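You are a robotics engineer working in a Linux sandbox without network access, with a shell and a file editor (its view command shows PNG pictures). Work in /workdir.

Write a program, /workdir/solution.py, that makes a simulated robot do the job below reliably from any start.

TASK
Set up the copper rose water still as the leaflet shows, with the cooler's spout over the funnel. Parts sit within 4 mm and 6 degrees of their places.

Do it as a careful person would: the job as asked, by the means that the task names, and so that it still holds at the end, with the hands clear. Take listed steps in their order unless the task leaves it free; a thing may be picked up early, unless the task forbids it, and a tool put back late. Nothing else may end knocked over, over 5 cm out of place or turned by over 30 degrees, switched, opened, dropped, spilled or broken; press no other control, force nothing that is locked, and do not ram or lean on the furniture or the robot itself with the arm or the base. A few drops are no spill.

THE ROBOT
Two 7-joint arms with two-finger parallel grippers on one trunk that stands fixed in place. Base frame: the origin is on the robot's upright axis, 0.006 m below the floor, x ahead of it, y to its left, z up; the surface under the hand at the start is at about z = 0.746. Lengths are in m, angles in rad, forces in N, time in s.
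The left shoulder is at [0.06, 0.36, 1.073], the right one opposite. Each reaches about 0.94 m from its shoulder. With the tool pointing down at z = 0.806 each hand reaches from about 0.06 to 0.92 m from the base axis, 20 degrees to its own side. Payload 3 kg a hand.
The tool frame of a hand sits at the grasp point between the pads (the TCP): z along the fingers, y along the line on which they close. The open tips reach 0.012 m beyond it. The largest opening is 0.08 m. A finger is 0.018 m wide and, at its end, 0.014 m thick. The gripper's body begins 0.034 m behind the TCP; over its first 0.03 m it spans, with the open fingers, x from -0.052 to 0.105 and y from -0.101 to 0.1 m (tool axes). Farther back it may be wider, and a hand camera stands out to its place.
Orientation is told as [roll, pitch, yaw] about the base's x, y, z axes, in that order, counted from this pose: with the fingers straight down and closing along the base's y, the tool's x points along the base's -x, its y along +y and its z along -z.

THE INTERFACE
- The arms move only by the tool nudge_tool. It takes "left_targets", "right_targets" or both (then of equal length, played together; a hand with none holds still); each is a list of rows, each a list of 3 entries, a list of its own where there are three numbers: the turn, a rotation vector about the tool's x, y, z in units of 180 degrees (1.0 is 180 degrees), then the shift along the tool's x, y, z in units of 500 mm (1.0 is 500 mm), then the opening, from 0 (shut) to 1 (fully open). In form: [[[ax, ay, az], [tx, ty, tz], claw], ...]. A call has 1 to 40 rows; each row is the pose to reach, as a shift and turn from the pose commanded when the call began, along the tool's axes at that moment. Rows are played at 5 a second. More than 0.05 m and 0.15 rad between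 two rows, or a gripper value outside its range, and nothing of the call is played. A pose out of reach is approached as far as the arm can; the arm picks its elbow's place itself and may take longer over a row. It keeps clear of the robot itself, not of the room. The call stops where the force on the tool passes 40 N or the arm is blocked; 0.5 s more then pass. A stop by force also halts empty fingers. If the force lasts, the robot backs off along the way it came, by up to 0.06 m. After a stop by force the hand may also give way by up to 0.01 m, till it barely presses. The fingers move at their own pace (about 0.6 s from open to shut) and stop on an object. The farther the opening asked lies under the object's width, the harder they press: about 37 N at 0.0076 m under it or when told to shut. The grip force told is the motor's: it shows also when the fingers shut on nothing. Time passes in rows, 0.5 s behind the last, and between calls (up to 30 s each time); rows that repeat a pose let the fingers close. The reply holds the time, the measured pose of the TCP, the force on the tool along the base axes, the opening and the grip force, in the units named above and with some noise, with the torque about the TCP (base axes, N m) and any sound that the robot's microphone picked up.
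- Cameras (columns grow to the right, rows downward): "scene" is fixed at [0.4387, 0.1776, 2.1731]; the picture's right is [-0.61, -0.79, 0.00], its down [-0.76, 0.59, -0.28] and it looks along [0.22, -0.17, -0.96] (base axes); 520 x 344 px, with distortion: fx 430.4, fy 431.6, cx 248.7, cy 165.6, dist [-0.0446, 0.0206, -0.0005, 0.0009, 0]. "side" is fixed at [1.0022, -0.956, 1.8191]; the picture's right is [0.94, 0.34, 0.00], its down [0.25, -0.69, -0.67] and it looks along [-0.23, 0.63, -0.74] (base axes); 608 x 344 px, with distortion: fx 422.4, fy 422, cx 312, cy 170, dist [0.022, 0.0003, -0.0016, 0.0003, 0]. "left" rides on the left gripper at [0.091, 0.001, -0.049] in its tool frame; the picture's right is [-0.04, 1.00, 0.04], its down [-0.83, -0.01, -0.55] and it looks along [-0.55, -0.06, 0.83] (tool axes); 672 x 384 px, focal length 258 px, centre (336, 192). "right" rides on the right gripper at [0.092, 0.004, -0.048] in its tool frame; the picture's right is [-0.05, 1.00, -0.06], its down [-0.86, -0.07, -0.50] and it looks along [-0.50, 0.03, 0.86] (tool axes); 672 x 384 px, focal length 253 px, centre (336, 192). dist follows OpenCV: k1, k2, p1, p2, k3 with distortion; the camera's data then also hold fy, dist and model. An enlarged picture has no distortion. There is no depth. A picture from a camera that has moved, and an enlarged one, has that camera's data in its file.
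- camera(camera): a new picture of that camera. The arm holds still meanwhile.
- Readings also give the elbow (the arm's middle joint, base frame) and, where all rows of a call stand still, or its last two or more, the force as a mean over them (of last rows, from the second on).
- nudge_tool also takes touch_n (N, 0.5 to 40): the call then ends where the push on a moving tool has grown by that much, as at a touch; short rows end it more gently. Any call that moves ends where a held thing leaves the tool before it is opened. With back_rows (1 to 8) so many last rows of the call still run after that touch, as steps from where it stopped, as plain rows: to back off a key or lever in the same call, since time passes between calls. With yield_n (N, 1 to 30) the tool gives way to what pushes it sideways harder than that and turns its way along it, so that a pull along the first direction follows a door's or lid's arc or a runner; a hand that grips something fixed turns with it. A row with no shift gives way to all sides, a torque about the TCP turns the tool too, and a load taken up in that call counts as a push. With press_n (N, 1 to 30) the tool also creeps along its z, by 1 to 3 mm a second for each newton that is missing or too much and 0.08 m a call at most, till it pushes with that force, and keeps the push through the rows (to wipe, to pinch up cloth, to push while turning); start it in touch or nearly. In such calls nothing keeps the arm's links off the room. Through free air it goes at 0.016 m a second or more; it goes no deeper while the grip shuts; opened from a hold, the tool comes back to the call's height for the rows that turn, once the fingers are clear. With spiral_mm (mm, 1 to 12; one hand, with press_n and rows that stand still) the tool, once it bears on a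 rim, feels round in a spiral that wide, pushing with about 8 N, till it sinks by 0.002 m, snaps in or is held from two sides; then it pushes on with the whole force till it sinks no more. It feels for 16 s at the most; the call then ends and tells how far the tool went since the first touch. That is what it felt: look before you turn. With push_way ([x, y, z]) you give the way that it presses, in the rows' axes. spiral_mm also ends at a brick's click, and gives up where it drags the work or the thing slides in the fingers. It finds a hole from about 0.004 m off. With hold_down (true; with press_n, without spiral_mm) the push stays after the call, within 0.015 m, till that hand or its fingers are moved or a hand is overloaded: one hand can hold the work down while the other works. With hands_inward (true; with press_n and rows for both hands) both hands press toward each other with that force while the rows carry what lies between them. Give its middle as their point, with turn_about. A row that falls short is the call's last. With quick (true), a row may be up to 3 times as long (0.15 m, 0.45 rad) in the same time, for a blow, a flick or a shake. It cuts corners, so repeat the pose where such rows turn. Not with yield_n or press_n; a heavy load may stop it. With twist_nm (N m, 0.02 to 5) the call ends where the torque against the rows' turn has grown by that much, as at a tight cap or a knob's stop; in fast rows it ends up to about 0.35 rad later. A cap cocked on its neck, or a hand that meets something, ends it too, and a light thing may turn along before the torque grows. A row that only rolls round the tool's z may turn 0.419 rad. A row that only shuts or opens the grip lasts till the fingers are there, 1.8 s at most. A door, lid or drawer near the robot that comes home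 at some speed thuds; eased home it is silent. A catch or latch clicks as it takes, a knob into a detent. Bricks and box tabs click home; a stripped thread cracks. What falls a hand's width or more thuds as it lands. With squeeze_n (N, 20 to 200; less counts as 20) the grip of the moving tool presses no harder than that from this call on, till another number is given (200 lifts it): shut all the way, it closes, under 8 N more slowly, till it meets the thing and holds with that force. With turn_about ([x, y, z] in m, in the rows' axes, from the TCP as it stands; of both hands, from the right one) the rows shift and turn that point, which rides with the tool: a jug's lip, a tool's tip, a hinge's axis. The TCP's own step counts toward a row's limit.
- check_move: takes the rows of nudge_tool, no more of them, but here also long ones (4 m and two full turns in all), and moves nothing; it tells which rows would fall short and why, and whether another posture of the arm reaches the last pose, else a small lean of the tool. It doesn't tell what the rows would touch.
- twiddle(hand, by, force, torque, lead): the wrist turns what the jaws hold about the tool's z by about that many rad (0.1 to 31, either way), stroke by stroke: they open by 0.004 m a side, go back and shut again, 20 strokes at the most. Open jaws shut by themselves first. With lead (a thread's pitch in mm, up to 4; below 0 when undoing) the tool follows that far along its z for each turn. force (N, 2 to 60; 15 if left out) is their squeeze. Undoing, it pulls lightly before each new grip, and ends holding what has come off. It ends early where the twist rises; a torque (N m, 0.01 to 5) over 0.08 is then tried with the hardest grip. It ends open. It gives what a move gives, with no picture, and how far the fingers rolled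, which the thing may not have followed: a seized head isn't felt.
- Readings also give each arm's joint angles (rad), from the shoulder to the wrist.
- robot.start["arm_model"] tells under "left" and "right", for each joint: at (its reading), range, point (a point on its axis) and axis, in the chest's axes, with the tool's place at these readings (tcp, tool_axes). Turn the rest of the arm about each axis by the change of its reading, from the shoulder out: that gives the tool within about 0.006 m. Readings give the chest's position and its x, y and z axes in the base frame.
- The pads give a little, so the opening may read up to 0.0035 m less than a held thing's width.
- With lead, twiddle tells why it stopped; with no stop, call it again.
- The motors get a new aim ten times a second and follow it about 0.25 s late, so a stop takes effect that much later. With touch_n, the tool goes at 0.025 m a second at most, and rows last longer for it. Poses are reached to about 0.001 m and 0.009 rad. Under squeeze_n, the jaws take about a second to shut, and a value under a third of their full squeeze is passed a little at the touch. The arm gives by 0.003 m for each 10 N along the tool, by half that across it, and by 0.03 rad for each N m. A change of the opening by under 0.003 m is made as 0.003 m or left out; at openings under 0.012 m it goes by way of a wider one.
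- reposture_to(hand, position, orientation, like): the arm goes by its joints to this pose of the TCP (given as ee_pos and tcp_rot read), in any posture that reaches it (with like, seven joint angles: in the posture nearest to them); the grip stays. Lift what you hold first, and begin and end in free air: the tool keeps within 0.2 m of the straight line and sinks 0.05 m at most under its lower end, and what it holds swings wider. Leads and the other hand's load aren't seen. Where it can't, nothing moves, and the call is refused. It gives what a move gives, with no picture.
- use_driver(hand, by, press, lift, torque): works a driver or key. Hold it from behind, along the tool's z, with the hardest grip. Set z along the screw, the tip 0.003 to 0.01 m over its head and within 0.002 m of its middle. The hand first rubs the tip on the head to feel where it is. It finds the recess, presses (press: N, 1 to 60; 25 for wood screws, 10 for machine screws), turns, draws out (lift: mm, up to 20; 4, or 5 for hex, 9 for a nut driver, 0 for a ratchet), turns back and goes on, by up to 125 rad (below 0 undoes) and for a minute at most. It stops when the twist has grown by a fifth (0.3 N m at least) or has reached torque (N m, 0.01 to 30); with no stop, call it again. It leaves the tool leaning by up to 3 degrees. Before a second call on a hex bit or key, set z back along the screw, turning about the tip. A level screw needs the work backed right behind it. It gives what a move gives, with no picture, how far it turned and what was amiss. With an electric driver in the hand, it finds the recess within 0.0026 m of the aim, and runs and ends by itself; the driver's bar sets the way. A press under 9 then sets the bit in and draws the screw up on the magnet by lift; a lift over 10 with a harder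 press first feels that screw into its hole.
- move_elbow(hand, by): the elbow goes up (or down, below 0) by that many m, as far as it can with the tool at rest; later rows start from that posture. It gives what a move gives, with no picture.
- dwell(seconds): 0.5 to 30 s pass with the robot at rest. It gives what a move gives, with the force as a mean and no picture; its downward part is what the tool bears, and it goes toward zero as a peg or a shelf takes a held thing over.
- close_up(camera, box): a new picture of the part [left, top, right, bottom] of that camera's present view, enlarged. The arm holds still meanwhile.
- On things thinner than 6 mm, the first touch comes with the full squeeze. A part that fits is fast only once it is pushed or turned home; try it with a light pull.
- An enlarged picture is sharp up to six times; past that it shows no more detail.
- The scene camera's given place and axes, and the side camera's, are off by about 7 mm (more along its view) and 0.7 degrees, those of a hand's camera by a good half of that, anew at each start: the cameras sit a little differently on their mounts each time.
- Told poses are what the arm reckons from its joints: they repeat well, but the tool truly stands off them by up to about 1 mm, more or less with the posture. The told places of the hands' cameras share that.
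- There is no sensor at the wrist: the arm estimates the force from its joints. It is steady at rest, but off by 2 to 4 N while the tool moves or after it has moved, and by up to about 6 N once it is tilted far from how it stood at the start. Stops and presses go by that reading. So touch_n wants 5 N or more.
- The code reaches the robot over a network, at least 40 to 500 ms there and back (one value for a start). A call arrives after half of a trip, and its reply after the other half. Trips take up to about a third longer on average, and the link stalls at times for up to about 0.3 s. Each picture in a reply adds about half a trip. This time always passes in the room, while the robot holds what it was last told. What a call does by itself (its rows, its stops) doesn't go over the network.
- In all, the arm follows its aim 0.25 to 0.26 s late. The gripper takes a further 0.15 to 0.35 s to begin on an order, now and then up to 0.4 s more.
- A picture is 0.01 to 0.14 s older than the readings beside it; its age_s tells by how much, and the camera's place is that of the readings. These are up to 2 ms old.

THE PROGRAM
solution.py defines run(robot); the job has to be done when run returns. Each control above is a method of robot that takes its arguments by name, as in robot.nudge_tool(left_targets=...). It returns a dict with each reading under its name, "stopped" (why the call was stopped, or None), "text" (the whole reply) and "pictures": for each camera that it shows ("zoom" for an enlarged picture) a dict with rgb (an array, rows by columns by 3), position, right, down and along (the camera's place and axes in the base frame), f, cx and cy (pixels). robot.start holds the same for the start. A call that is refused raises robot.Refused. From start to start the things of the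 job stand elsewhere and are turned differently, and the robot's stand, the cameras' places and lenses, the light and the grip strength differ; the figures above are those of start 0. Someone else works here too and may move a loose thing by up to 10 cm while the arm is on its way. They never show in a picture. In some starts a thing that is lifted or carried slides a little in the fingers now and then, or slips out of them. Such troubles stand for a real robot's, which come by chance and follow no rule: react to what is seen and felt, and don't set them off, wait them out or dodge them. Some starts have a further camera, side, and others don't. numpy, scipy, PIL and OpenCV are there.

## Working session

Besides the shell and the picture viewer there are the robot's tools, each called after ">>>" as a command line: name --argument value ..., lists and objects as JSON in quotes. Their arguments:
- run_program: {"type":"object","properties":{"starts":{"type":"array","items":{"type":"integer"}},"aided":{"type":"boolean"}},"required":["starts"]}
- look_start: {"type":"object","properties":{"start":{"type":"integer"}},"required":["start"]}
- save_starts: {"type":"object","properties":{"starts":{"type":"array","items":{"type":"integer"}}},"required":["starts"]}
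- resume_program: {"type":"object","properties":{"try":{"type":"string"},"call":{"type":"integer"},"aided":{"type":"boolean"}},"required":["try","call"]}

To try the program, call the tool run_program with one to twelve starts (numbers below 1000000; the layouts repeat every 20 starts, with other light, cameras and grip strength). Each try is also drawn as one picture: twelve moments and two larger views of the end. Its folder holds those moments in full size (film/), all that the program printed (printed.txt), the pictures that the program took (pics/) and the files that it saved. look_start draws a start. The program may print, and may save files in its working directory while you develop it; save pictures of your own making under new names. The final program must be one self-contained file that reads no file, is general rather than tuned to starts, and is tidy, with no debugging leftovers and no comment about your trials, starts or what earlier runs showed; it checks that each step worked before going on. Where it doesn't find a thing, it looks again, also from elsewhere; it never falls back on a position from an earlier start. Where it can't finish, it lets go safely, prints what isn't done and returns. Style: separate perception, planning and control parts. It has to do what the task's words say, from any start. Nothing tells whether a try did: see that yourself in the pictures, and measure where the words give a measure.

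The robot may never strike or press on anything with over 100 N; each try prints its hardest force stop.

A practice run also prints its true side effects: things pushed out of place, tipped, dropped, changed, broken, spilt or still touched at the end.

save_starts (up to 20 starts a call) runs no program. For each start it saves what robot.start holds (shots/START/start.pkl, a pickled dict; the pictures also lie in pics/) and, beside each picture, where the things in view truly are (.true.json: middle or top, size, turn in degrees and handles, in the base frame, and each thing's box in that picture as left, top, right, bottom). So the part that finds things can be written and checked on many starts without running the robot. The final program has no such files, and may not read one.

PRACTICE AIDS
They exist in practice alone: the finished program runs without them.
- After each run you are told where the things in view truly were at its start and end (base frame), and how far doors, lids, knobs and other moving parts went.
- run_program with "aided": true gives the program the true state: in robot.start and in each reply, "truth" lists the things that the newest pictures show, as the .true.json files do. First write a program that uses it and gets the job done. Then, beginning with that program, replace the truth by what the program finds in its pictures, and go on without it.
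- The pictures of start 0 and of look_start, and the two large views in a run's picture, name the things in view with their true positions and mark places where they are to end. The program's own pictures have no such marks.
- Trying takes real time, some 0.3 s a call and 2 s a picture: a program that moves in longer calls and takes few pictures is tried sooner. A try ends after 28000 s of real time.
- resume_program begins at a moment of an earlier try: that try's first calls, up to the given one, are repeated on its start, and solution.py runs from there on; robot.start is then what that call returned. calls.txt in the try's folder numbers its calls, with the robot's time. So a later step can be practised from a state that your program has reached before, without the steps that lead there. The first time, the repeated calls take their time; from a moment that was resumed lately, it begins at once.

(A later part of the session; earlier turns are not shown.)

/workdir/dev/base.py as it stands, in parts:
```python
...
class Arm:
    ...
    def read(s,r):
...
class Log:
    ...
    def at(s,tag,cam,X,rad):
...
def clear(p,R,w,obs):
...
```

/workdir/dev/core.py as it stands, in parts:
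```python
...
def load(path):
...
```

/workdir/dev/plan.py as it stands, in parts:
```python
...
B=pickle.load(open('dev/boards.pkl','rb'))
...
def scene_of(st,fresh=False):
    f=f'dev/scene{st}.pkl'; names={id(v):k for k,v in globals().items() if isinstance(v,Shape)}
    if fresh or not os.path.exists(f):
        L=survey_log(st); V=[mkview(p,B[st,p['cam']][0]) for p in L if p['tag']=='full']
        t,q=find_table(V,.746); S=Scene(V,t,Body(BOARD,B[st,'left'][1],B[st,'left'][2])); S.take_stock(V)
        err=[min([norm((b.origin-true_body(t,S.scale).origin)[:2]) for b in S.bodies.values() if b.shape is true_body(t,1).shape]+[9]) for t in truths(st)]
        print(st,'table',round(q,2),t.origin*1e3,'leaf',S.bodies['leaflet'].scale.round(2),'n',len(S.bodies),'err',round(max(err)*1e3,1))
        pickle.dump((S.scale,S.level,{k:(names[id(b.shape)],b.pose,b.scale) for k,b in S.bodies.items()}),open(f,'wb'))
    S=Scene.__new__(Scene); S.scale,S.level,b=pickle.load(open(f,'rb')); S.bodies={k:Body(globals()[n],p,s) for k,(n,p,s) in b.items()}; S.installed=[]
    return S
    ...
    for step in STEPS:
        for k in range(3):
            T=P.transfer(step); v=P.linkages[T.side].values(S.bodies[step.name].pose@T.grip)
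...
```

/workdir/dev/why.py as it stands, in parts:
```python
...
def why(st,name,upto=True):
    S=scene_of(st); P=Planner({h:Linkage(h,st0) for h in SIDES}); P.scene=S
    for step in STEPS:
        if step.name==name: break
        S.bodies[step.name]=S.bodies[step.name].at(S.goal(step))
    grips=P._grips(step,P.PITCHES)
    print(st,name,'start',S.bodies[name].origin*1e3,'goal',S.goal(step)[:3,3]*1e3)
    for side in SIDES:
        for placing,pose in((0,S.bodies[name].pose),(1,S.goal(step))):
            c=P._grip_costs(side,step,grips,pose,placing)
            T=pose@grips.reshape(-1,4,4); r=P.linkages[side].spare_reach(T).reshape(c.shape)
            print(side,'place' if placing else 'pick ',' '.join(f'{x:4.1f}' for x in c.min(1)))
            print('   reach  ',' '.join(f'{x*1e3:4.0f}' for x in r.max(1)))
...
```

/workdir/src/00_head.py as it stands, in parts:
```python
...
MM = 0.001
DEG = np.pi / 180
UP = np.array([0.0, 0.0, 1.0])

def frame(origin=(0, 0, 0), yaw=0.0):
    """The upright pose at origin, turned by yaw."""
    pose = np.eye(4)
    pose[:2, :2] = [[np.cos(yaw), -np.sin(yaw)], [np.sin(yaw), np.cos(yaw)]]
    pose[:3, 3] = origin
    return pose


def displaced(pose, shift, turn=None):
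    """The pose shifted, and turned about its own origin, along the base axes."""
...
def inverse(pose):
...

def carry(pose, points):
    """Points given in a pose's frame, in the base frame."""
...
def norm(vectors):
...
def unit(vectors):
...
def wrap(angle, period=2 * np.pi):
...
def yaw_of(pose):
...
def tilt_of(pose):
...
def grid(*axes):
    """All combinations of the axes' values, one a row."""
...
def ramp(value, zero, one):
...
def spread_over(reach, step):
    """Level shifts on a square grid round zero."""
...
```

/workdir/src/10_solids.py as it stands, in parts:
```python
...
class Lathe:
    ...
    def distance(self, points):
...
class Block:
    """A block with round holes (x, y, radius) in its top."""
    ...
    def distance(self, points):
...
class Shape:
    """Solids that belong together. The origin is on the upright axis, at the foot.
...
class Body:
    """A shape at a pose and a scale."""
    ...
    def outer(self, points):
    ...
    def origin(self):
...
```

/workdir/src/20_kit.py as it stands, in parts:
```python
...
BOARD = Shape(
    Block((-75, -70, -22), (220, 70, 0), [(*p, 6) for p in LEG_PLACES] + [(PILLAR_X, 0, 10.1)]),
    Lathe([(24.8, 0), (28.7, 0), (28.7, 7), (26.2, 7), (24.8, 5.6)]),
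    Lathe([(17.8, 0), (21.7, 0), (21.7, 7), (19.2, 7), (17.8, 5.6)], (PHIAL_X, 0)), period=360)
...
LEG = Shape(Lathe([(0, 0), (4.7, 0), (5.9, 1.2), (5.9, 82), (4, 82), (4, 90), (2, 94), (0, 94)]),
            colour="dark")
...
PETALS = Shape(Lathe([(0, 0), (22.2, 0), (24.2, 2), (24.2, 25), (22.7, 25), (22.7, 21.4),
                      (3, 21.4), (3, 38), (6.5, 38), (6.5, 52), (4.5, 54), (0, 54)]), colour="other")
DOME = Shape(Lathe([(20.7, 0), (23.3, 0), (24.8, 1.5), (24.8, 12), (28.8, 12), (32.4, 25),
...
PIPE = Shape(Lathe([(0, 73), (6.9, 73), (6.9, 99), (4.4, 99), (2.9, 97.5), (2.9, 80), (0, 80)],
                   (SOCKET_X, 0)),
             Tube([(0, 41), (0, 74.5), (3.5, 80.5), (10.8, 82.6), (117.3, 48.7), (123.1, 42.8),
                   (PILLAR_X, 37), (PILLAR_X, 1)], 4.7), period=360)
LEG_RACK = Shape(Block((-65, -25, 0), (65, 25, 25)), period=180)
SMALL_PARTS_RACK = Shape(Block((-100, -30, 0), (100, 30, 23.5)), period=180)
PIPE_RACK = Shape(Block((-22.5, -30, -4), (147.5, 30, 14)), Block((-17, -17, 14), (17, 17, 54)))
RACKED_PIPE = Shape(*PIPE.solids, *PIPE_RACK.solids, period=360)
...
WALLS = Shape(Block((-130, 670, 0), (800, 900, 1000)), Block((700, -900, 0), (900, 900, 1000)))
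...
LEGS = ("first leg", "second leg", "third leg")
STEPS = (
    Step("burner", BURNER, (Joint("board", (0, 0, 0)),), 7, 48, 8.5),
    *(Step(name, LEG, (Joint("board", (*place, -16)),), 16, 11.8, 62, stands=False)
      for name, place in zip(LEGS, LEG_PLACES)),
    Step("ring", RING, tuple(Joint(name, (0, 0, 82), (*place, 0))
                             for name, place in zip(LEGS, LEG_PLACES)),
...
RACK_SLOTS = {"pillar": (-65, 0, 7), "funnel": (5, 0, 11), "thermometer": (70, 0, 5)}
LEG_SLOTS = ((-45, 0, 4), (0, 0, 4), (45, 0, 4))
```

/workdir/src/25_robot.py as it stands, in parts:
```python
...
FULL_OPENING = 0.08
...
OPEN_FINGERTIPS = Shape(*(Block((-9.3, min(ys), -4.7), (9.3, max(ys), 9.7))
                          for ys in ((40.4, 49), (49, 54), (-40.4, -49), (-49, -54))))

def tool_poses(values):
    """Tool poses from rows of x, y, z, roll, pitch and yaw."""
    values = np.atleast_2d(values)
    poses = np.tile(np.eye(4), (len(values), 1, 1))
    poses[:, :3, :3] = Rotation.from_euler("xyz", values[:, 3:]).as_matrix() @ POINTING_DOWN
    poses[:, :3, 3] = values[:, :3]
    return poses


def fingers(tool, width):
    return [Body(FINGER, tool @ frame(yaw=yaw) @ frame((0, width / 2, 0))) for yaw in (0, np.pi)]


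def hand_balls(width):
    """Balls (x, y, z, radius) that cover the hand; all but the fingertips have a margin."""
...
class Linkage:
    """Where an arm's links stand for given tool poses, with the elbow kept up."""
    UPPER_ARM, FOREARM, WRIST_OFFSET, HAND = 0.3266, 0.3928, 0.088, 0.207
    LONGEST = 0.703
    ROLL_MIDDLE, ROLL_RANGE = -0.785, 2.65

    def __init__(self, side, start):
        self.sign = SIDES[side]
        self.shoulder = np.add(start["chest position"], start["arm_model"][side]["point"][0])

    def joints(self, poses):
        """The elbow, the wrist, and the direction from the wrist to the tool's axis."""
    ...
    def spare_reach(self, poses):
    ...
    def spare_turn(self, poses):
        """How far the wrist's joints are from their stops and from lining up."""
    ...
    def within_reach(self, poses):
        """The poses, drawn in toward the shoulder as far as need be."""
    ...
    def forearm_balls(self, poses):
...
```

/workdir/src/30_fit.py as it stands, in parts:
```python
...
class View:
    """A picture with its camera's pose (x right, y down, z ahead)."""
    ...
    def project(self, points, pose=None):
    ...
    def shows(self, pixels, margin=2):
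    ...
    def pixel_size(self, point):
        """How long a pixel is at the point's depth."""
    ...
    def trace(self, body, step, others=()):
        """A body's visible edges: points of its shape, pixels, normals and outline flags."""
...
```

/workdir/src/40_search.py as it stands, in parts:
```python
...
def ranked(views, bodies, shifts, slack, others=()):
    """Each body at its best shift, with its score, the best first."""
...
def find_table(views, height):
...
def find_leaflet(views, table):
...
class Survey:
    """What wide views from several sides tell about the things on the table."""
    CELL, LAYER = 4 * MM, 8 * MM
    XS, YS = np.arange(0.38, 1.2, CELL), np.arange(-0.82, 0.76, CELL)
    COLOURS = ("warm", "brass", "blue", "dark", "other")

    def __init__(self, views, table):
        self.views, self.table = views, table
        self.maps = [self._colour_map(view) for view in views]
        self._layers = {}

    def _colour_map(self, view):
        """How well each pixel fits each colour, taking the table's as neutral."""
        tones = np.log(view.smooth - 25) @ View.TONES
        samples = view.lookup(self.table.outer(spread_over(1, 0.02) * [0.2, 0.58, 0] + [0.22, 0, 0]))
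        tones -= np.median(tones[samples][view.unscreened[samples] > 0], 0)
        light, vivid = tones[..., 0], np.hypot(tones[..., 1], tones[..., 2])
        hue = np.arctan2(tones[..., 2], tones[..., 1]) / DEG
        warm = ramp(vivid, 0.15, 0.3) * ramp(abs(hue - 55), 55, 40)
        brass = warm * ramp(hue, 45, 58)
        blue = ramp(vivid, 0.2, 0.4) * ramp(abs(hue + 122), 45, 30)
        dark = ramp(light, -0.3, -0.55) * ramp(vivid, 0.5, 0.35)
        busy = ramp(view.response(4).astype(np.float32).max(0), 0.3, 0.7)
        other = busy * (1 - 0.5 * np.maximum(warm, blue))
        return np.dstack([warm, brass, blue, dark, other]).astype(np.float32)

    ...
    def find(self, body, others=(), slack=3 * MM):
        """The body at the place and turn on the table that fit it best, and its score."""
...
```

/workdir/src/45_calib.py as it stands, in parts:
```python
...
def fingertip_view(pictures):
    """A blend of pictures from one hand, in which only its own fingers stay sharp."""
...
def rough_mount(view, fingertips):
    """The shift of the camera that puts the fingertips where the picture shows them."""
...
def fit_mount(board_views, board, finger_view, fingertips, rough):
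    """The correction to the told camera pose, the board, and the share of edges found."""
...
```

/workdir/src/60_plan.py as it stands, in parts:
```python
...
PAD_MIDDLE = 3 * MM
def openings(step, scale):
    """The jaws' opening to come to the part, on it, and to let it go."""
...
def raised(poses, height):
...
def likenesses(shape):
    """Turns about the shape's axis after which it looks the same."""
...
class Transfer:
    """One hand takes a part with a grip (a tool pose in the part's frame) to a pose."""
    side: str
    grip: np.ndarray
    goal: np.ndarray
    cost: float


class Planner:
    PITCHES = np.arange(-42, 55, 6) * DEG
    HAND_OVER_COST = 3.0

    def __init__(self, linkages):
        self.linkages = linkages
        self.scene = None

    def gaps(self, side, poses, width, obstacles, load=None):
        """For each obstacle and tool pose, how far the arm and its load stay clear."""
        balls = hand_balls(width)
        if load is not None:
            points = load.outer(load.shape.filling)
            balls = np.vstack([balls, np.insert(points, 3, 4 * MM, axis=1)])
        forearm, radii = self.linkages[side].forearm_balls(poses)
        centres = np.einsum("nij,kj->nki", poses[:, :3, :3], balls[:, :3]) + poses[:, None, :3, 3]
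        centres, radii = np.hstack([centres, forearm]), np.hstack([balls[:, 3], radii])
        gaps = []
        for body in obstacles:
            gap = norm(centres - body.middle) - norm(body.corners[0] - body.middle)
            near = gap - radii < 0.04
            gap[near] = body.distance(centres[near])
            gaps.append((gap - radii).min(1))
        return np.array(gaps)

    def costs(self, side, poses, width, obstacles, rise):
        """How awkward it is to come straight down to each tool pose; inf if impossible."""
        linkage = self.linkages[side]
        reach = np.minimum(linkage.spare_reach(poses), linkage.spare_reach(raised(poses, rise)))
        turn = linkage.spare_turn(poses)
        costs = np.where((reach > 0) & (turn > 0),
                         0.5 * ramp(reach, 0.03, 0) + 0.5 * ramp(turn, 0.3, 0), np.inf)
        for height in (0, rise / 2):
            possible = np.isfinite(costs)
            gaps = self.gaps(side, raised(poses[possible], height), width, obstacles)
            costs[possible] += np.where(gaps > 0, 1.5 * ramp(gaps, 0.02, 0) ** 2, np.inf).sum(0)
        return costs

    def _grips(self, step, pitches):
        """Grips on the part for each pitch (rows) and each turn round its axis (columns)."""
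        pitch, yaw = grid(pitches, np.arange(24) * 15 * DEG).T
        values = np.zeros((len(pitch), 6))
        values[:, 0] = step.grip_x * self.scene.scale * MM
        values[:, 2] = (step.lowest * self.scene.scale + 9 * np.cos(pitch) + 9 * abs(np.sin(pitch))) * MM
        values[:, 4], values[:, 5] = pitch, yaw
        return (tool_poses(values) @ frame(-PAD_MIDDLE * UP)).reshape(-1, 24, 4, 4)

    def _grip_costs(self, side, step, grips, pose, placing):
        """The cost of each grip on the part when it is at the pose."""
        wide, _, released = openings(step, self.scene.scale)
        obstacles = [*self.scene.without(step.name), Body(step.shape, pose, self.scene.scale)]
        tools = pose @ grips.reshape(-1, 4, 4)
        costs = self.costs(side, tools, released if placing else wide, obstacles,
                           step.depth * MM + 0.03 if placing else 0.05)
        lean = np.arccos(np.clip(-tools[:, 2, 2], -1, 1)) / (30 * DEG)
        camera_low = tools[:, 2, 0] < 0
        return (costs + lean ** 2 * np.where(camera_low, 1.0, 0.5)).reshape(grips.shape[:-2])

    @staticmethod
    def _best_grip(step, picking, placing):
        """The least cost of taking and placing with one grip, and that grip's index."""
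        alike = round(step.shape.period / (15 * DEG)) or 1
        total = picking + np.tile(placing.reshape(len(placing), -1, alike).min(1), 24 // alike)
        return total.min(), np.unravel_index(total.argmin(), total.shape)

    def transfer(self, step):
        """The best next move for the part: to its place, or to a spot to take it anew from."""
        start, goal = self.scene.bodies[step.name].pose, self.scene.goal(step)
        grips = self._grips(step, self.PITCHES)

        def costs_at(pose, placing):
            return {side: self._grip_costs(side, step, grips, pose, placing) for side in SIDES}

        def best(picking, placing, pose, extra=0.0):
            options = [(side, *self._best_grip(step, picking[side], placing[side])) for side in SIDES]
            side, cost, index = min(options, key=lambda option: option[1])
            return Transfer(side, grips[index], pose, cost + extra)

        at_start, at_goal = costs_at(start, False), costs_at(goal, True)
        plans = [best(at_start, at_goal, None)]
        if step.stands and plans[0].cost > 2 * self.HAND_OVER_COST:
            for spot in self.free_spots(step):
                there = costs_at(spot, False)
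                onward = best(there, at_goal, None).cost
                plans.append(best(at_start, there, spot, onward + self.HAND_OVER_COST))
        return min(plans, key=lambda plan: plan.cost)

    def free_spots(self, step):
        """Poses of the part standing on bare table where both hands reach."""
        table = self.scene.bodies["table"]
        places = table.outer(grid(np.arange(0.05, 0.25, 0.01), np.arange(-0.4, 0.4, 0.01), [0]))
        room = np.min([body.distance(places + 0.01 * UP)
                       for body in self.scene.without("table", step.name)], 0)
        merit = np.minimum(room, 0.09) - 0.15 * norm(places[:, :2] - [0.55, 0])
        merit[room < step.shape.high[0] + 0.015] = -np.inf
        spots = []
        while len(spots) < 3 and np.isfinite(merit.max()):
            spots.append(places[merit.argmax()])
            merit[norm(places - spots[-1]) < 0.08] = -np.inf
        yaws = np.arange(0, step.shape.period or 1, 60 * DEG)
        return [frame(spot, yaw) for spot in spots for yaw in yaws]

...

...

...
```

```bash
cd /workdir && python - <<'E'
import re
def sub(f,a,b):
    s=open(f).read(); assert a in s,(f,a); open(f,'w').write(s.replace(a,b))
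sub('src/25_robot.py','LONGEST = 0.703','LONGEST = 0.714')
sub('src/25_robot.py','''

def tool_poses(values):''','''PARKED_ARM = Shape(Block((-350, -110, -20), (70, 110, 400)))


def tool_poses(values):''')
sub('src/25_robot.py','''def fingers(tool, width):''','''def parking(side):
    """Where a hand waits, out of the other one's way."""
    return np.array([0.42, 0.33 * SIDES[side], 1.08])


def fingers(tool, width):''')
sub('src/20_kit.py','(4.5, 54), (0, 54)]), colour="other")','(4.5, 54), (0, 54)]), colour="red")')
sub('src/40_search.py','"dark", "other")','"dark", "red", "other")')
sub('src/40_search.py','''        return np.dstack([warm, brass, blue, dark, other])''','''        red = cv2.dilate(ramp(vivid, 0.4, 0.7) * ramp(abs(hue), 38, 28), np.ones((9, 9)))
        red = np.maximum(red, 0.7 * other)
        return np.dstack([warm, brass, blue, dark, red, other])''')
E
cat > src/50_scene.py <<'E'
# ======================================================================================
# Perception: where everything is
# ======================================================================================


class Scene:
    """The bodies on the table by name, and which of the parts are in place."""
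    FOUND = 0.33
    FIXTURES = ("table", "walls", "leaflet")

    def __init__(self):
        self.bodies, self.installed = {}, []
        self.scale = self.level = None

    def furnish(self, views, table, board):
        self.scale, self.level = board.scale, board.outer(BOARD.low)[2]
        table = table.at(displaced(table.pose, (self.level - table.origin[2]) * UP))
        self.bodies = {"table": table, "walls": Body(WALLS, table.pose), "board": board,
                       "leaflet": find_leaflet(views, table)}

    def without(self, *names):
        return [body for name, body in self.bodies.items() if name not in names]

    def around(self, name):
        """The things that stand near enough to hide some of the named one."""
        return [other for other in self.without(name, *self.FIXTURES)
                if other.distance(self.bodies[name].middle) < 0.13]

    def standing(self, shape):
        return Body(shape, frame((0, 0, self.level - shape.low[2] * self.scale)), self.scale)

    def take_stock(self, views):
        """Finds the racks and all the parts that are not in place, from scratch."""
        survey = Survey(views, self.bodies["table"])
        self.bodies = {name: self.bodies[name]
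                       for name in (*self.FIXTURES, "board", *self.installed)}
        loose = sorted((step for step in STEPS if step.name not in self.installed),
                       key=lambda step: -np.prod(step.shape.high - step.shape.low))
        self._find(survey, "pipe rack", PIPE_RACK if "pipe" in self.installed else RACKED_PIPE)
        self._find(survey, "small parts rack", SMALL_PARTS_RACK)
        self._find(survey, "leg rack", LEG_RACK)
        self._look_in_racks(views)
        for step in loose:
            if step.stands:
                self._find(survey, step.name, step.shape)

    def _find(self, survey, name, shape):
        body, score = survey.find(self.standing(shape), self.without("table", "walls"))
        if score > self.FOUND:
            self.bodies[name] = body

    def _look_in_racks(self, views):
        if "pipe rack" in self.bodies:
            self.bodies["pipe rack"] = replace(self.bodies["pipe rack"], shape=PIPE_RACK)
        self._look_in_slots(views, "pipe rack", ["pipe"], PIPE, [(0, 0, 0)])
        self._look_in_slots(views, "leg rack", LEGS, LEG, LEG_SLOTS)
        for step in STEPS:
            if step.name in RACK_SLOTS:
                slots = np.array([(1, 1, 1), (-1, 1, 1)]) * RACK_SLOTS[step.name]
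                self._look_in_slots(views, "small parts rack", [step.name], step.shape, slots)

    def _look_in_slots(self, views, rack_name, names, shape, slots):
        if rack_name not in self.bodies:
            return
        rack = self.bodies[rack_name]
        guesses = [replace(rack, shape=shape, pose=rack.pose @ frame(np.array(slot) * MM * rack.scale))
                   for slot in slots]
        found = [body for body, score in ranked(views, guesses, spread_over(6 * MM, MM), MM, [rack])
                 if score > self.FOUND]
        self.bodies.update(zip((name for name in names if name not in self.installed), found))

    def refine(self, name, views, pivot=None, tilt=0.01):
        """Measures a thing anew in close views; tells the share of its outline that was found."""
        body, others = self.bodies[name], self.around(name)
        pivot = frame(body.middle if pivot is None else pivot)
        (guess, _), = ranked(views, [body], spread_over(8 * MM, MM), MM, others)
        turn = (tilt, tilt, 0.03 * bool(body.shape.period))
        self.bodies[name], quality = fit_body(views, guess, (2 * MM, 2 * MM, 2 * MM), turn, 3 * MM,
                                              others, pivot)
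        return quality

    def mouths(self, step):
        """Where the step's part first meets each of its hosts."""
        return [self.bodies[joint.host].outer((joint.on_host + step.depth * UP) * MM)
                for joint in step.joints]

    def goal(self, step):
        """The pose in which the step's part belongs, going by where its hosts are."""
        on_hosts = np.array([self.bodies[joint.host].outer(np.array(joint.on_host) * MM)
                             for joint in step.joints])
        on_part = np.array([joint.on_part for joint in step.joints]) * MM * self.scale
        yaw = yaw_of(self.bodies["board"].pose)
        if len(step.joints) > 1:
            there, here = ((points - points.mean(0)) @ [1, 1j, 0] for points in (on_hosts, on_part))
            yaw = np.angle(there @ here.conj())
        return frame(on_hosts.mean(0), yaw) @ frame(-on_part.mean(0))
E
python - <<'E'
s=open('/workdir/src/60_plan.py').read()
a=s.index('class Planner:')
s=s[:a]+'''class Planner:
    PITCHES = np.arange(-42, 55, 6) * DEG
    HAND_OVER_COST = 3.0
    ROOM = 0.02

    def __init__(self, scene, linkages):
        self.scene, self.linkages = scene, linkages

    def gaps(self, side, poses, width, obstacles, load=None):
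        """For each obstacle and tool pose, how far the arm and its load stay clear."""
        balls = hand_balls(width)
        if load is not None:
            points = load.outer(load.shape.filling)
            balls = np.vstack([balls, np.insert(points, 3, 4 * MM, axis=1)])
        forearm, radii = self.linkages[side].forearm_balls(poses)
        centres = np.einsum("nij,kj->nki", poses[:, :3, :3], balls[:, :3]) + poses[:, None, :3, 3]
        centres, radii = np.hstack([centres, forearm]), np.hstack([balls[:, 3], radii])
        other_arm = [Body(PARKED_ARM, frame(parking(other))) for other in SIDES if other != side]
        gaps = []
        for body in (*obstacles, *other_arm):
            gap = norm(centres - body.middle) - norm(body.corners[0] - body.middle)
            near = gap - radii < 2 * self.ROOM
            gap[near] = body.distance(centres[near])
            gaps.append((gap - radii).min(1))
        return np.array(gaps)

    def costs(self, side, poses, width, obstacles, rise):
        """How awkward it is to come straight down to each tool pose; inf if impossible."""
        linkage = self.linkages[side]
        reach = np.minimum(linkage.spare_reach(poses), linkage.spare_reach(raised(poses, rise)))
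        turn = linkage.spare_turn(poses)
        costs = np.where((reach > 0) & (turn > 0),
                         ramp(reach, 0.03, 0) ** 2 + 0.5 * ramp(turn, 0.3, 0), np.inf)
        for height in (0, 0.03):
            possible = np.isfinite(costs)
            gaps = self.gaps(side, raised(poses[possible], height), width, obstacles)
            costs[possible] += np.where(gaps > 0, 1.5 * ramp(gaps, self.ROOM, 0) ** 2, np.inf).sum(0)
        return costs

    def _grips(self, step, pitches):
        """Grips on the part for each pitch (rows) and each turn round its axis (columns)."""
        pitch, yaw = grid(pitches, np.arange(24) * 15 * DEG).T
        values = np.zeros((len(pitch), 6))
        values[:, 0] = step.grip_x * self.scene.scale * MM
        values[:, 2] = (step.lowest * self.scene.scale + 9 * np.cos(pitch) + 9 * abs(np.sin(pitch))) * MM
        values[:, 4], values[:, 5] = pitch, yaw
        return (tool_poses(values) @ frame(-PAD_MIDDLE * UP)).reshape(-1, 24, 4, 4)

    def _grip_costs(self, side, step, grips, pose, placing):
        """The cost of each grip on the part when it is at the pose."""
        wide, _, released = openings(step, self.scene.scale)
        obstacles = [*self.scene.without(step.name), Body(step.shape, pose, self.scene.scale)]
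        tools = pose @ grips.reshape(-1, 4, 4)
        costs = self.costs(side, tools, released if placing else wide, obstacles,
                           step.depth * MM + 0.01 if placing else 0.05)
        lean = np.arccos(np.clip(-tools[:, 2, 2], -1, 1)) / (30 * DEG)
        camera_low = tools[:, 2, 0] < 0
        return (costs + lean ** 2 * np.where(camera_low, 1.0, 0.5)).reshape(grips.shape[:-2])

    @staticmethod
    def _best_grip(step, picking, placing):
        """The least cost of taking and placing with one grip, and that grip's index."""
        alike = round(step.shape.period / (15 * DEG)) or 1
        total = picking + np.tile(placing.reshape(len(placing), -1, alike).min(1), 24 // alike)
        return total.min(), np.unravel_index(total.argmin(), total.shape)

    def transfer(self, step):
        """The best next move for the part: to its place, or to a spot to take it anew from."""
        start, goal = self.scene.bodies[step.name].pose, self.scene.goal(step)
        grips = self._grips(step, self.PITCHES)

        def costs_at(pose, placing):
            return {side: self._grip_costs(side, step, grips, pose, placing) for side in SIDES}

        def best(picking, placing, spot=None, extra=0.0):
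            options = [(side, *self._best_grip(step, picking[side], placing[side])) for side in SIDES]
            side, cost, index = min(options, key=lambda option: option[1])
            return Transfer(side, grips[index], spot, cost + extra)

        at_start, at_goal = costs_at(start, False), costs_at(goal, True)
        plans = [best(at_start, at_goal)]
        if step.stands and plans[0].cost > 2 * self.HAND_OVER_COST:
            for spot in self.free_spots(step):
                there = costs_at(spot, False)
                onward = best(there, at_goal).cost
                plans.append(best(at_start, there, spot, onward + self.HAND_OVER_COST))
        return min(plans, key=lambda plan: plan.cost)

    def free_spots(self, step):
        """Poses of the part standing on bare table where both hands reach."""
        table = self.scene.bodies["table"]
        places = table.outer(grid(np.arange(0.05, 0.25, 0.01), np.arange(-0.4, 0.4, 0.01), [0]))
        room = np.min([body.distance(places + 0.01 * UP)
                       for body in self.scene.without("table", step.name)], 0)
        merit = np.minimum(room, 0.09) - 0.15 * norm(places[:, :2] - [0.55, 0])
        merit[room < step.shape.high[0] + 0.015] = -np.inf
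        spots = []
        while len(spots) < 3 and np.isfinite(merit.max()):
            spots.append(places[merit.argmax()])
            merit[norm(places - spots[-1]) < 0.08] = -np.inf
        yaws = np.arange(0, step.shape.period or 1, 60 * DEG)
        return [frame(spot, yaw) for spot in spots for yaw in yaws]

    def turn_to_place(self, side, step, load, goal):
        """The turn of the held part, of those that look alike, that is best to place it with."""
        turns = likenesses(step.shape)
        costs = self._grip_costs(side, step, turns @ inverse(load.pose), goal, True)
        if np.isinf(costs.min()):
            raise Setback(f"the {step.name} can't be placed as it is held")
        return turns[costs.argmin()]

    def free_pose(self, side, pose, width, load=None):
        """The nearest tool pose, higher or closer in, at which the hand has room all round."""
        shifts = grid(-np.arange(0, 0.13, 0.03), [0], np.arange(0, 0.25, 0.015))
        poses = self.linkages[side].within_reach(
            np.array([displaced(pose, shift) for shift in sorted(shifts, key=norm)]))
        room = self.gaps(side, poses, width, self.scene.without(), load).min(0)
        return poses[np.minimum(room, 0.7 * self.ROOM).argmax()]

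    def way(self, side, start, goal, width, load=None):
        """Tool poses that lead from start to goal through free air."""
        linkage, obstacles = self.linkages[side], self.scene.without()
        ends = self.gaps(side, np.array([start, goal]), width, obstacles, load)
        first, last = linkage.values(start), linkage.values(goal)
        best, best_room = None, -np.inf
        for rise, draw in sorted(itertools.product((0, 0.03, 0.06, 0.1, 0.15, 0.2, 0.26),
                                                   (0, 0.08, 0.16, 0.24)), key=sum):
            values = np.linspace(first, last, 4)
            values[:, 2] = max(first[2], last[2]) + rise
            values[1:3, 0] = np.maximum(values[1:3, 0] - draw, np.minimum(values[1:3, 0], 0.5))
            poses = linkage.within_reach(linkage.line(start, *tool_poses(values), goal, step=0.02))
            spare = np.min([gap[:, None] + 0.25 * norm(poses[:, :3, 3] - end[:3, 3]) - 8 * MM
                            for gap, end in zip(ends.T, (start, goal))], 0)
            room = np.min(self.gaps(side, poses, width, obstacles, load) - np.minimum(spare, self.ROOM))
            if room > 0:
                return poses
            if room > best_room:
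                best, best_room = poses, room
        if best_room < -self.ROOM / 2:
            raise Setback(f"the {side} hand has no free way")
        return best
'''
s=s.replace('''    """One hand takes a part with a grip (a tool pose in the part's frame) to a pose."""''','''    """A hand takes a part with a grip (a tool pose in its frame) to a spot, else to its place."""''').replace("    goal: np.ndarray\n","    spot: np.ndarray\n")
open('/workdir/src/60_plan.py','w').write(s)
open('/workdir/src/25_robot.py','a').write('''
    def line(self, *poses, step):
        """Tool poses in short steps from the first pose through the others."""
        corners = [self.values(pose) for pose in poses]
        values = []
        for start, end in zip(corners, corners[1:]):
            count = int(max(norm((end - start)[:3]) / step, norm((end - start)[3:]) / 0.12)) + 1
            values.extend(np.linspace(start, end, count + 1)[1:])
        return tool_poses(values)
''')
s=open('/workdir/src/00_head.py').read()
s=s.replace('''

def frame(''','''

class Setback(Exception):
    """Something is not as the plan took it to be."""


def frame(''',1)
open('/workdir/src/00_head.py','w').write(s)
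E
cat > src/70_arm.py <<'E'
# ======================================================================================
# Control: one arm
# ======================================================================================


class Arm:
    """Moves one hand and takes pictures with its camera."""
    ROWS_PER_CALL = 24
    SETTLING_ROWS = 3

    def __init__(self, robot, side):
        self.robot, self.side = robot, side
        self.linkage = Linkage(side, robot.start)
        self.mount = np.eye(4)
        self.load = None  # the held body, in the tool's frame
        self._read(robot.start)
        self.aim, self.opening = self.pose, FULL_OPENING
        self._first_view = View(robot.start["pictures"][side])
        self._camera = inverse(self.pose) @ self._first_view.told

    def _read(self, reply):
        self.pose = tool_poses([*reply[f"{self.side}_ee_pos"], *reply[f"{self.side}_tcp_rot"]])[0]
        self.width = reply[f"{self.side}_width"]
        self.force = np.array(reply[f"{self.side}_force"])

    @property
    def held(self):
        """The held body, in the base frame."""
        return self.load.at(self.pose @ self.load.pose)

    def follow(self, poses, **guards):
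        """Goes through the tool poses; tells whether it came to the last one unhindered."""
        poses = np.concatenate([poses, [poses[-1]] * self.SETTLING_ROWS])
        for part in np.array_split(poses, np.ceil(len(poses) / self.ROWS_PER_CALL)):
            rows = [[(Rotation.from_matrix(change[:3, :3]).as_rotvec() / np.pi).tolist(),
                     (change[:3, 3] / 0.5).tolist(), float(self.opening / FULL_OPENING)]
                    for change in inverse(self.aim) @ part]
            reply = self.robot.nudge_tool(**{f"{self.side}_targets": rows}, **guards)
            self._read(reply)
            miss, twist = difference(part[-1], self.pose)
            arrived = not reply["stopped"] and miss < 4 * MM and twist < 0.03
            self.aim = part[-1] if arrived and miss < 1.2 * MM and twist < 0.008 else self.pose
            if not arrived:
                return False
        return True

    def move(self, pose, step=0.02, **guards):
        """Goes straight to a tool pose; tells whether it came there unhindered."""
        return self.follow(self.linkage.line(self.aim, pose, step=step), **guards)

    def set_opening(self, opening):
        self.opening = opening
        self.follow([self.aim] * 2)

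    def _view(self, picture):
        screens = fingers(self.pose, self.width) + ([self.held] if self.load else [])
        return View(picture, self.mount, screens)

    def picture(self):
        return self.robot.camera(camera=self.side)["pictures"][self.side]

    def look(self):
        return self._view(self.picture())

    def look_at(self, points, margin=8 * MM):
        """An enlarged view of the points."""
        lens = self._first_view
        points = np.reshape(points, (-1, 1, 3)) + margin * np.vstack([np.eye(3), -np.eye(3)])
        pixels = lens.project(points.reshape(-1, 3), self.pose @ self._camera @ self.mount)
        low, high = np.clip([pixels.min(0), pixels.max(0)], 0, lens.size)
        half = lens.size / 2 * max(*(high - low) / lens.size, 1 / 6)
        middle = np.clip((low + high) / 2, half, lens.size - half)
        box = np.round([*middle - half, *middle + half]).astype(int).tolist()
        return self._view(self.robot.close_up(camera=self.side, box=box)["pictures"]["zoom"])
E
cat >> src/00_head.py <<'E'


def difference(pose, other):
    """The distance and the angle between two poses."""
    change = inverse(pose) @ other
    return norm(change[:3, 3]), Rotation.from_matrix(change[:3, :3]).magnitude()
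E
cat > src/80_job.py <<'E'
# ======================================================================================
# Control: the job
# ======================================================================================

ROUGH_TABLE_HEIGHT = 0.742
# Tool x, y, pitch and yaw from which the left hand overlooks its half of the table.
LOOKOUTS = ((0.60, 0.32, 0, 0), (0.74, 0.36, 0.15, -1.57), (0.76, 0.26, 0.35, -3.0),
            (0.68, 0.12, 0, -1.3), (0.62, 0.08, 0, 0), (0.72, 0.12, 0, 1.2))


def lookouts(side):
    sign = SIDES[side]
    return tool_poses([(x, sign * y - 0.06, 1.03, 0, pitch, sign * yaw)
                       for x, y, pitch, yaw in LOOKOUTS])


class Assembler:
    TOUCH = 7
    HOVER = 5 * MM
    SEEN = 0.4

    def __init__(self, robot):
        self.arms = {side: Arm(robot, side) for side in SIDES}
        self.scene = Scene()
        self.planner = Planner(self.scene, {side: arm.linkage for side, arm in self.arms.items()})

    # ---- moving about

    def travel(self, arm, pose):
        """Takes the hand through free air to the pose."""
        way = self.planner.way(arm.side, arm.aim, pose, max(arm.width, arm.opening), arm.load)
        if not arm.follow(way):
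            raise Setback(f"the {arm.side} hand was stopped on its way")

    def travel_near(self, arm, pose):
        width = max(arm.width, arm.opening)
        self.travel(arm, self.planner.free_pose(arm.side, pose, width, arm.load))

    def park(self, arm):
        pose = tool_poses([*parking(arm.side), 0, 0, 0])[0]
        if difference(arm.pose, pose)[0] > 0.01:
            self.travel(arm, pose)

    def call_on(self, side):
        """The arm of that side, with the other one out of its way."""
        for arm in self.arms.values():
            if arm.side != side:
                self.park(arm)
        return self.arms[side]

    def tour(self, side):
        """Takes a hand to each of its lookouts in turn."""
        arm = self.call_on(side)
        arm.opening = FULL_OPENING
        for pose in lookouts(side):
            self.travel_near(arm, pose)
            yield arm

    # ---- getting to know the table

    def get_acquainted(self):
        """Finds the table, the board and the parts, and how the cameras sit on the hands."""
        shots = {side: [(arm.picture(), arm.pose) for arm in self.tour(side)] for side in SIDES}

        def views():
            return [View(picture, self.arms[side].mount, fingers(tool, FULL_OPENING))
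                    for side in SIDES for picture, tool in shots[side]]

        fingertips = {}
        for side, arm in self.arms.items():
            pictures, tools = zip(*shots[side])
            fingertips[side] = fingertip_view(pictures), Body(OPEN_FINGERTIPS, tools[0])
            arm.mount = rough_mount(*fingertips[side])
        rough_views = views()
        table, _ = find_table(rough_views, ROUGH_TABLE_HEIGHT)
        guess = Body(BOARD, frame((table.origin[2] + 0.021) * UP), 0.96)
        guess, score = Survey(rough_views, table).find(guess, slack=5 * MM)
        boards = []
        for side in reversed(SIDES):
            close_views = [arm.look_at(guess.middle, 0.15) for arm in self.tour(side)]
            arm = self.arms[side]
            arm.mount, board, quality = fit_mount(close_views, guess, *fingertips[side], arm.mount)
            if quality < 0.6:
                raise Setback("the board was not found")
            boards.append(board)
        board = replace(boards[0], scale=np.mean([board.scale for board in boards]))
        true_views = views()
        self.scene.furnish(true_views, table, board)
        self.scene.take_stock(true_views)

    def look_around(self):
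        self.scene.take_stock([arm.look() for side in SIDES for arm in self.tour(side)])

    # ---- taking a part

    def measure(self, name, views, **options):
        if self.scene.refine(name, views, **options) < self.SEEN:
            raise Setback(f"the {name} is not where it was")
        return self.scene.bodies[name]

    def pick(self, arm, step, grip):
        wide, width, _ = openings(step, self.scene.scale)
        part, views = self.scene.bodies[step.name], []
        arm.opening = wide
        self.travel_near(arm, raised(part.pose @ grip, 0.09))
        for height in (0.05, 0, 0):
            views.append(arm.look_at(part.corners))
            part = self.measure(step.name, views)
            target = raised(upright(part.pose, grip) @ grip, height)
            if not arm.move(target, 5 * MM, touch_n=self.TOUCH + 3):
                raise Setback(f"the hand met something on its way down to the {step.name}")
        arm.set_opening(width + 0.01 if step.from_inside else 0.0)
        if abs(arm.width - width) > 5 * MM:
            raise Setback(f"the fingers missed the {step.name}")
        arm.load = self.scene.bodies.pop(step.name).at(inverse(arm.pose) @ part.pose)
        if not arm.move(raised(arm.aim, 0.04), 5 * MM):
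            raise Setback(f"the {step.name} could not be lifted")
        self.measure_load(arm)

    def measure_load(self, arm):
        view = arm.look_at(arm.held.outer(arm.load.shape.filling))
        view.screens = view.screens[:2]
        held, quality = fit_body([view], arm.held, (0.5 * MM, MM, 0.5 * MM), (0.02, 0.02, 0.02),
                                 2 * MM, pivot=arm.pose)
        arm.load = held.at(inverse(arm.pose) @ held.pose)

    # ---- placing a part

    def measure_hosts(self, arm, step, hover):
        """Looks at the part's seat past the load from two sides, and then from over it."""
        views = []
        back = -unit(hover[:3, 0] * (1 - UP))
        for aside in (-1, 1):
            self.travel_near(arm, displaced(hover, 0.04 * (back + aside * hover[:3, 1]) + 0.02 * UP))
            views.append(arm.look_at(self.scene.mouths(step), 0.05))
        for joint, mouth in zip(step.joints, self.scene.mouths(step)):
            self.measure(joint.host, views, pivot=mouth)

    def place(self, arm, step, spot):
        goal = self.scene.goal(step) if spot is None else spot
        depth = step.depth * MM * self.scene.scale if spot is None else 0
        turn = self.planner.turn_to_place(arm.side, step, arm.load, goal)
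        if spot is None:
            self.measure_hosts(arm, step, raised(goal @ turn @ inverse(arm.load.pose), depth + self.HOVER))
            goal = self.scene.goal(step)
        self.travel(arm, raised(goal @ turn @ inverse(arm.load.pose), depth + 2 * self.HOVER))
        self.measure_load(arm)
        home = goal @ turn @ inverse(arm.load.pose)
        arm.move(raised(home, depth + self.HOVER), 2 * MM)
        arm.move(raised(home, -5 * MM), 1.5 * MM, touch_n=self.TOUCH)
        if arm.pose[2, 3] - home[2, 3] > 2 * MM:
            arm.move(raised(home, -5 * MM), 1.0 * MM, touch_n=2 * self.TOUCH)
        self.let_go(arm, step)

    def let_go(self, arm, step):
        part, arm.load = arm.held, None
        self.scene.bodies[step.name] = part
        arm.set_opening(openings(step, self.scene.scale)[2])
        views = [arm.look_at(part.corners)]
        arm.move(raised(arm.aim, 0.02), 5 * MM)
        self.travel_near(arm, raised(arm.aim, 0.05))
        views.append(arm.look_at(part.corners))
        self.measure(step.name, views, tilt=0.03)

    def install(self, step):
        for _ in range(4):
            transfer = self.planner.transfer(step)
            if np.isinf(transfer.cost):
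                raise Setback(f"no hand can bring the {step.name} to its place")
            arm = self.call_on(transfer.side)
            try:
                self.pick(arm, step, transfer.grip)
            except Setback as setback:
                print(setback)
                if arm.load:
                    raise
                self.look_around()
                continue
            self.place(arm, step, transfer.spot)
            if transfer.spot is None:
                self.scene.installed.append(step.name)
                return
        raise Setback("too many tries")


def run(robot):
    assembler = Assembler(robot)
    try:
        assembler.get_acquainted()
        for step in STEPS:
            assembler.install(step)
        for arm in assembler.arms.values():
            assembler.park(arm)
    except Setback as setback:
        print("Not done:", setback)
E
cat >> src/00_head.py <<'E'


def upright(pose, about):
    """The pose stood upright by turning it about the origin of a frame that rides on it."""
    point = about[:3, 3]
    return frame(carry(pose, point), yaw_of(pose)) @ frame(-point)
E
cat > dev/tail.py <<'E'


# ---------------- debug tail (dev only)
import time, pickle, os, traceback
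np.set_printoptions(precision=1, suppress=True, linewidth=200)
_T0 = time.time(); _LOG = open('log.txt', 'w'); _N = [0]; _TRUTH = {}; _FITS = []; _CUR = ['start']
_SH = {id(v): k for k, v in list(globals().items()) if isinstance(v, Shape)}
def log(*a): print(f'{time.time()-_T0:4.0f}', *a, file=_LOG, flush=True)
def _pb(b): return (_SH[id(b.shape)], b.pose, b.scale)
def _draw(view, b, others):
    im = view.rgb[..., ::-1].copy()
    _, px, _, o = view.trace(b, max(MM, 6 * view.pixel_size(b.middle)), others)
    for p, f in zip(px[view.shows(px)], o[view.shows(px)]): cv2.circle(im, tuple(np.round(p * 16).astype(int)), 13, (0, 255, 0) if f else (255, 255, 0), -1, cv2.LINE_AA, 4)
    return im
def _pv(v):
    if not hasattr(v, 'file'):
        _N[0] += 1; v.file = f'v{_N[0]:03d}.png'; os.makedirs('v', exist_ok=True); cv2.imwrite('v/' + v.file, v.rgb[..., ::-1], [cv2.IMWRITE_PNG_COMPRESSION, 1])
    return dict(file=v.file, pose=v.pose, told=v.told, focal=v.focal, centre=v.centre, screens=[_pb(s) for s in v.screens])
def _rv(a, b): return Rotation.from_matrix(b[:3, :3] @ a[:3, :3].T).as_rotvec() / DEG
def _keep(kind, name, views, a, b, others, **k):
    _FITS.append(dict(kind=kind, step=_CUR[0], name=name, views=[_pv(v) for v in views], a=_pb(a), b=_pb(b), others=[_pb(o) for o in others], **k)); return f'#{len(_FITS)-1}'
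def wrapm(cls, name):
    def deco(f):
        old = getattr(cls, name); setattr(cls, name, lambda s, *a, **k: f(old, s, *a, **k))
    return deco
@wrapm(Scene, 'refine')
def _(old, s, name, views, *a, **k):
    b0 = s.bodies[name]; q = old(s, name, views, *a, **k); b = s.bodies[name]
    log('  fit', _keep('fit', name, views, b0, b, s.around(name), q=q), name, len(views), f'q {q:.2f} d', (b.middle - b0.middle) * 1e3, 'at', b.middle * 1e3, 'tilt', b.pose[:2, 2] / DEG, f'yaw {yaw_of(b.pose)/DEG:.1f}'); return q
@wrapm(Scene, 'take_stock')
def _(old, s, views, *a, **k):
    _FITS.append(dict(kind='stock', views=[_pv(v) for v in views], bodies={n: _pb(b) for n, b in s.bodies.items()}, installed=list(s.installed), scale=s.scale, level=s.level))
    r = old(s, views, *a, **k); log('stock', f'#{len(_FITS)-1} scale {s.scale:.4f} level {s.level:.4f} missing', [t.name for t in STEPS if t.name not in s.bodies]); return r
@wrapm(Survey, 'find')
def _(old, s, body, *a, **k):
    r = old(s, body, *a, **k); log('   find', _SH[id(body.shape)], f'{r[1]:.2f}', r[0].middle * 1e3); return r
_fb = fit_body; _LAST = [None]
def fit_body(views, *a, **k):
    r = _fb(views, *a, **k); _LAST[0] = (views, r[1]); return r
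@wrapm(Assembler, 'measure_load')
def _(old, s, arm, *a, **k):
    l0, h0 = arm.load, arm.held
    try: return old(s, arm, *a, **k)
    finally:
        if arm.load:
            d = arm.load.pose @ inverse(l0.pose)
            log('  load', _keep('load', _CUR[0], _LAST[0][0], h0, arm.held, [], tool=arm.pose, q=_LAST[0][1]), f'q {_LAST[0][1]:.2f} d', d[:3, 3] * 1e3, 'rot', _rv(l0.pose, arm.load.pose), 'foot', (arm.held.origin - h0.origin) * 1e3, 'tilt', arm.held.pose[:2, 2] / DEG)
@wrapm(Planner, 'transfer')
def _(old, s, step, *a, **k):
    t = old(s, step, *a, **k); _CUR[0] = step.name
    log('==', step.name, t.side, f'cost {t.cost:.1f}', 'pitch,yaw', s.linkages[t.side].values(s.scene.bodies[step.name].pose @ t.grip)[4:] / DEG, '' if t.spot is None else f'SPOT {t.spot[:3,3]*1e3}'); return t
@wrapm(Assembler, 'let_go')
def _(old, s, arm, step, *a, **k):
    g = s.scene.goal(step); log('  RELEASE off', (arm.held.origin - g[:3, 3]) * 1e3, 'F', arm.force)
    try: return old(s, arm, step, *a, **k)
    finally:
        b = s.scene.bodies.get(step.name)
        if b: log('  RESULT', step.name, 'off', (b.origin - g[:3, 3]) * 1e3, f'tilt {tilt_of(b.pose)/DEG:.1f} yaw {wrap(yaw_of(b.pose)-yaw_of(g), step.shape.period or 1e-6)/DEG:.1f}')
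class _Robot:
    def __init__(s, r): s.r = r; s.start = r.start; s.Refused = r.Refused; s.n = 0
    def __getattr__(s, name):
        def call(**k):
            s.n += 1; rep = getattr(s.r, name)(**k)
            if name == 'nudge_tool':
                h = 'left' if 'left_targets' in k else 'right'; g = {a: b for a, b in k.items() if 'targets' not in a}
                log(f'     mv c{s.n} t{rep["t"]:.0f} {h[0]} n{len(k[h+"_targets"])}', g or '', np.array(rep[h + '_ee_pos']) * 1e3, np.array(rep[h + '_tcp_rot']) / DEG, 'F', np.array(rep[h + '_force']), f'w {rep[h+"_width"]*1e3:.1f}', 'q', np.array(rep[h + '_joint angles']), ('STOP ' + rep['stopped'][:60]) if rep['stopped'] else '', *[f'{a}={b}' for a, b in rep.items() if 'sound' in a or 'hear' in a or 'micro' in a])
            if rep.get('truth'): _TRUTH[s.n] = rep['truth']
            return rep
        return call
_run = run
def run(robot):
    try: _run(_Robot(robot))
    finally: pickle.dump((_FITS, _TRUTH), open('fits.pkl', 'wb')); log('end')
E
cat > tools/build.py <<'E'
import glob,sys
s='\n\n'.join(open(f).read() for f in sorted(glob.glob('/workdir/src/*.py')))
if len(sys.argv)>1: s+=''.join(open(f'/workdir/dev/{n}.py').read() for n in sys.argv[1:])
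compile(s,'solution.py','exec'); open('/workdir/solution.py','w').write(s); print(len(s.splitlines()),'lines')
E
python - <<'E'
s=open('/workdir/dev/plan.py').read()
s=s.replace("S=Scene(V,t,Body(BOARD,B[st,'left'][1],B[st,'left'][2]))","S=Scene(); S.furnish(V,t,Body(BOARD,B[st,'left'][1],B[st,'left'][2]))").replace("P=Planner({h:Linkage(h,st0) for h in SIDES}); P.scene=S","P=Planner(S,{h:Linkage(h,st0) for h in SIDES})").replace("T.goal","T.spot").replace("        for k in range(3):","        if step.name not in S.bodies: o.append('MISSING '+step.name); S.bodies[step.name]=Body(step.shape,S.goal(step),S.scale); continue\n        for k in range(3):")
open('/workdir/dev/plan.py','w').write(s)
s=open('/workdir/dev/why.py').read().replace("P=Planner({h:Linkage(h,st0) for h in SIDES}); P.scene=S","P=Planner(S,{h:Linkage(h,st0) for h in SIDES})"); open('/workdir/dev/why.py','w').write(s)
E
rm dev/scene*.pkl dev/known*.pkl; python tools/build.py tail; (OMP_NUM_THREADS=1 nohup python dev/plan.py $(seq 0 19) > dev/plan.out 2>&1 &) ; df -h /workdir | tail -1
```

```text
1498 lines
/dev/vda        252G  2.5G   79G   3% /
```

>>> run_program --starts '[0]' --aided true

```text
start 0: the program ran to its end; ended at 717 s after 283 calls; force stops 0; side effects: sl pot on the floor; sl sieve on the floor; sl column is still touched; picture: runs/012_start0/film.png
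truly, at the start (base frame, m): spirit burner middle [0.76, 0.174, 0.765], turned -102.0 degrees; tripod leg middle [0.642, -0.464, 0.795], turned 47.0 degrees; tripod leg middle [0.637, -0.421, 0.795], turned 1.0 degrees; tripod leg middle [0.632, -0.378, 0.795], turned 81.0 degrees; tripod ring middle [0.849, 0.186, 0.751], turned -103.0 degrees; copper boiler middle [0.648, 0.309, 0.781], turned -113.0 degrees; sieve plate middle [0.615, 0.015, 0.781], turned -78.0 degrees; copper column middle [0.735, -0.446, 0.776], turned -85.0 degrees; petal sieve middle [0.722, -0.515, 0.772], turned -88.0 degrees; copper dome middle [0.861, 0.352, 0.777], turned -122.0 degrees; wooden pillar middle [0.883, -0.361, 0.812], turned 39.0 degrees; blue phial middle [0.63, -0.048, 0.776], turned -104.0 degrees; small funnel middle [0.881, -0.428, 0.774], turned -59.0 degrees; copper cooler middle [0.726, -0.342, 0.782], turned -85.0 degrees; cooling coil middle [0.745, 0.322, 0.787], turned -112.0 degrees; swan neck pipe middle [0.68, 0.136, 0.798], turned 83.0 degrees
truly, at the end (base frame, m): spirit burner middle [0.805, -0.002, 0.787], turned 67.0 degrees; tripod leg middle [0.776, 0.039, 0.795], turned -15.0 degrees; tripod leg middle [0.783, -0.047, 0.795], turned -74.0 degrees; tripod leg middle [0.854, 0.002, 0.795], turned -177.0 degrees; tripod ring middle [0.812, -0.001, 0.834], turned -86.0 degrees; copper boiler middle [0.157, -0.4, 0.041], turned -3.0 degrees; sieve plate middle [-0.39, -0.296, 0.021], turned -85.0 degrees; copper column middle [0.78, -0.052, 0.95], turned 25.0 degrees; petal sieve middle [0.722, -0.515, 0.772], turned -88.0 degrees; copper dome middle [0.861, 0.352, 0.777], turned -122.0 degrees; wooden pillar middle [0.883, -0.361, 0.812],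 turned 39.0 degrees; blue phial middle [0.63, -0.048, 0.776], turned -104.0 degrees; small funnel middle [0.881, -0.428, 0.774], turned -59.0 degrees; copper cooler middle [0.726, -0.342, 0.782], turned -85.0 degrees; cooling coil middle [0.745, 0.322, 0.787], turned -112.0 degrees; swan neck pipe middle [0.68, 0.136, 0.798], turned 83.0 degrees
the column is not where it was
Not done: the boiler is not where it was
```

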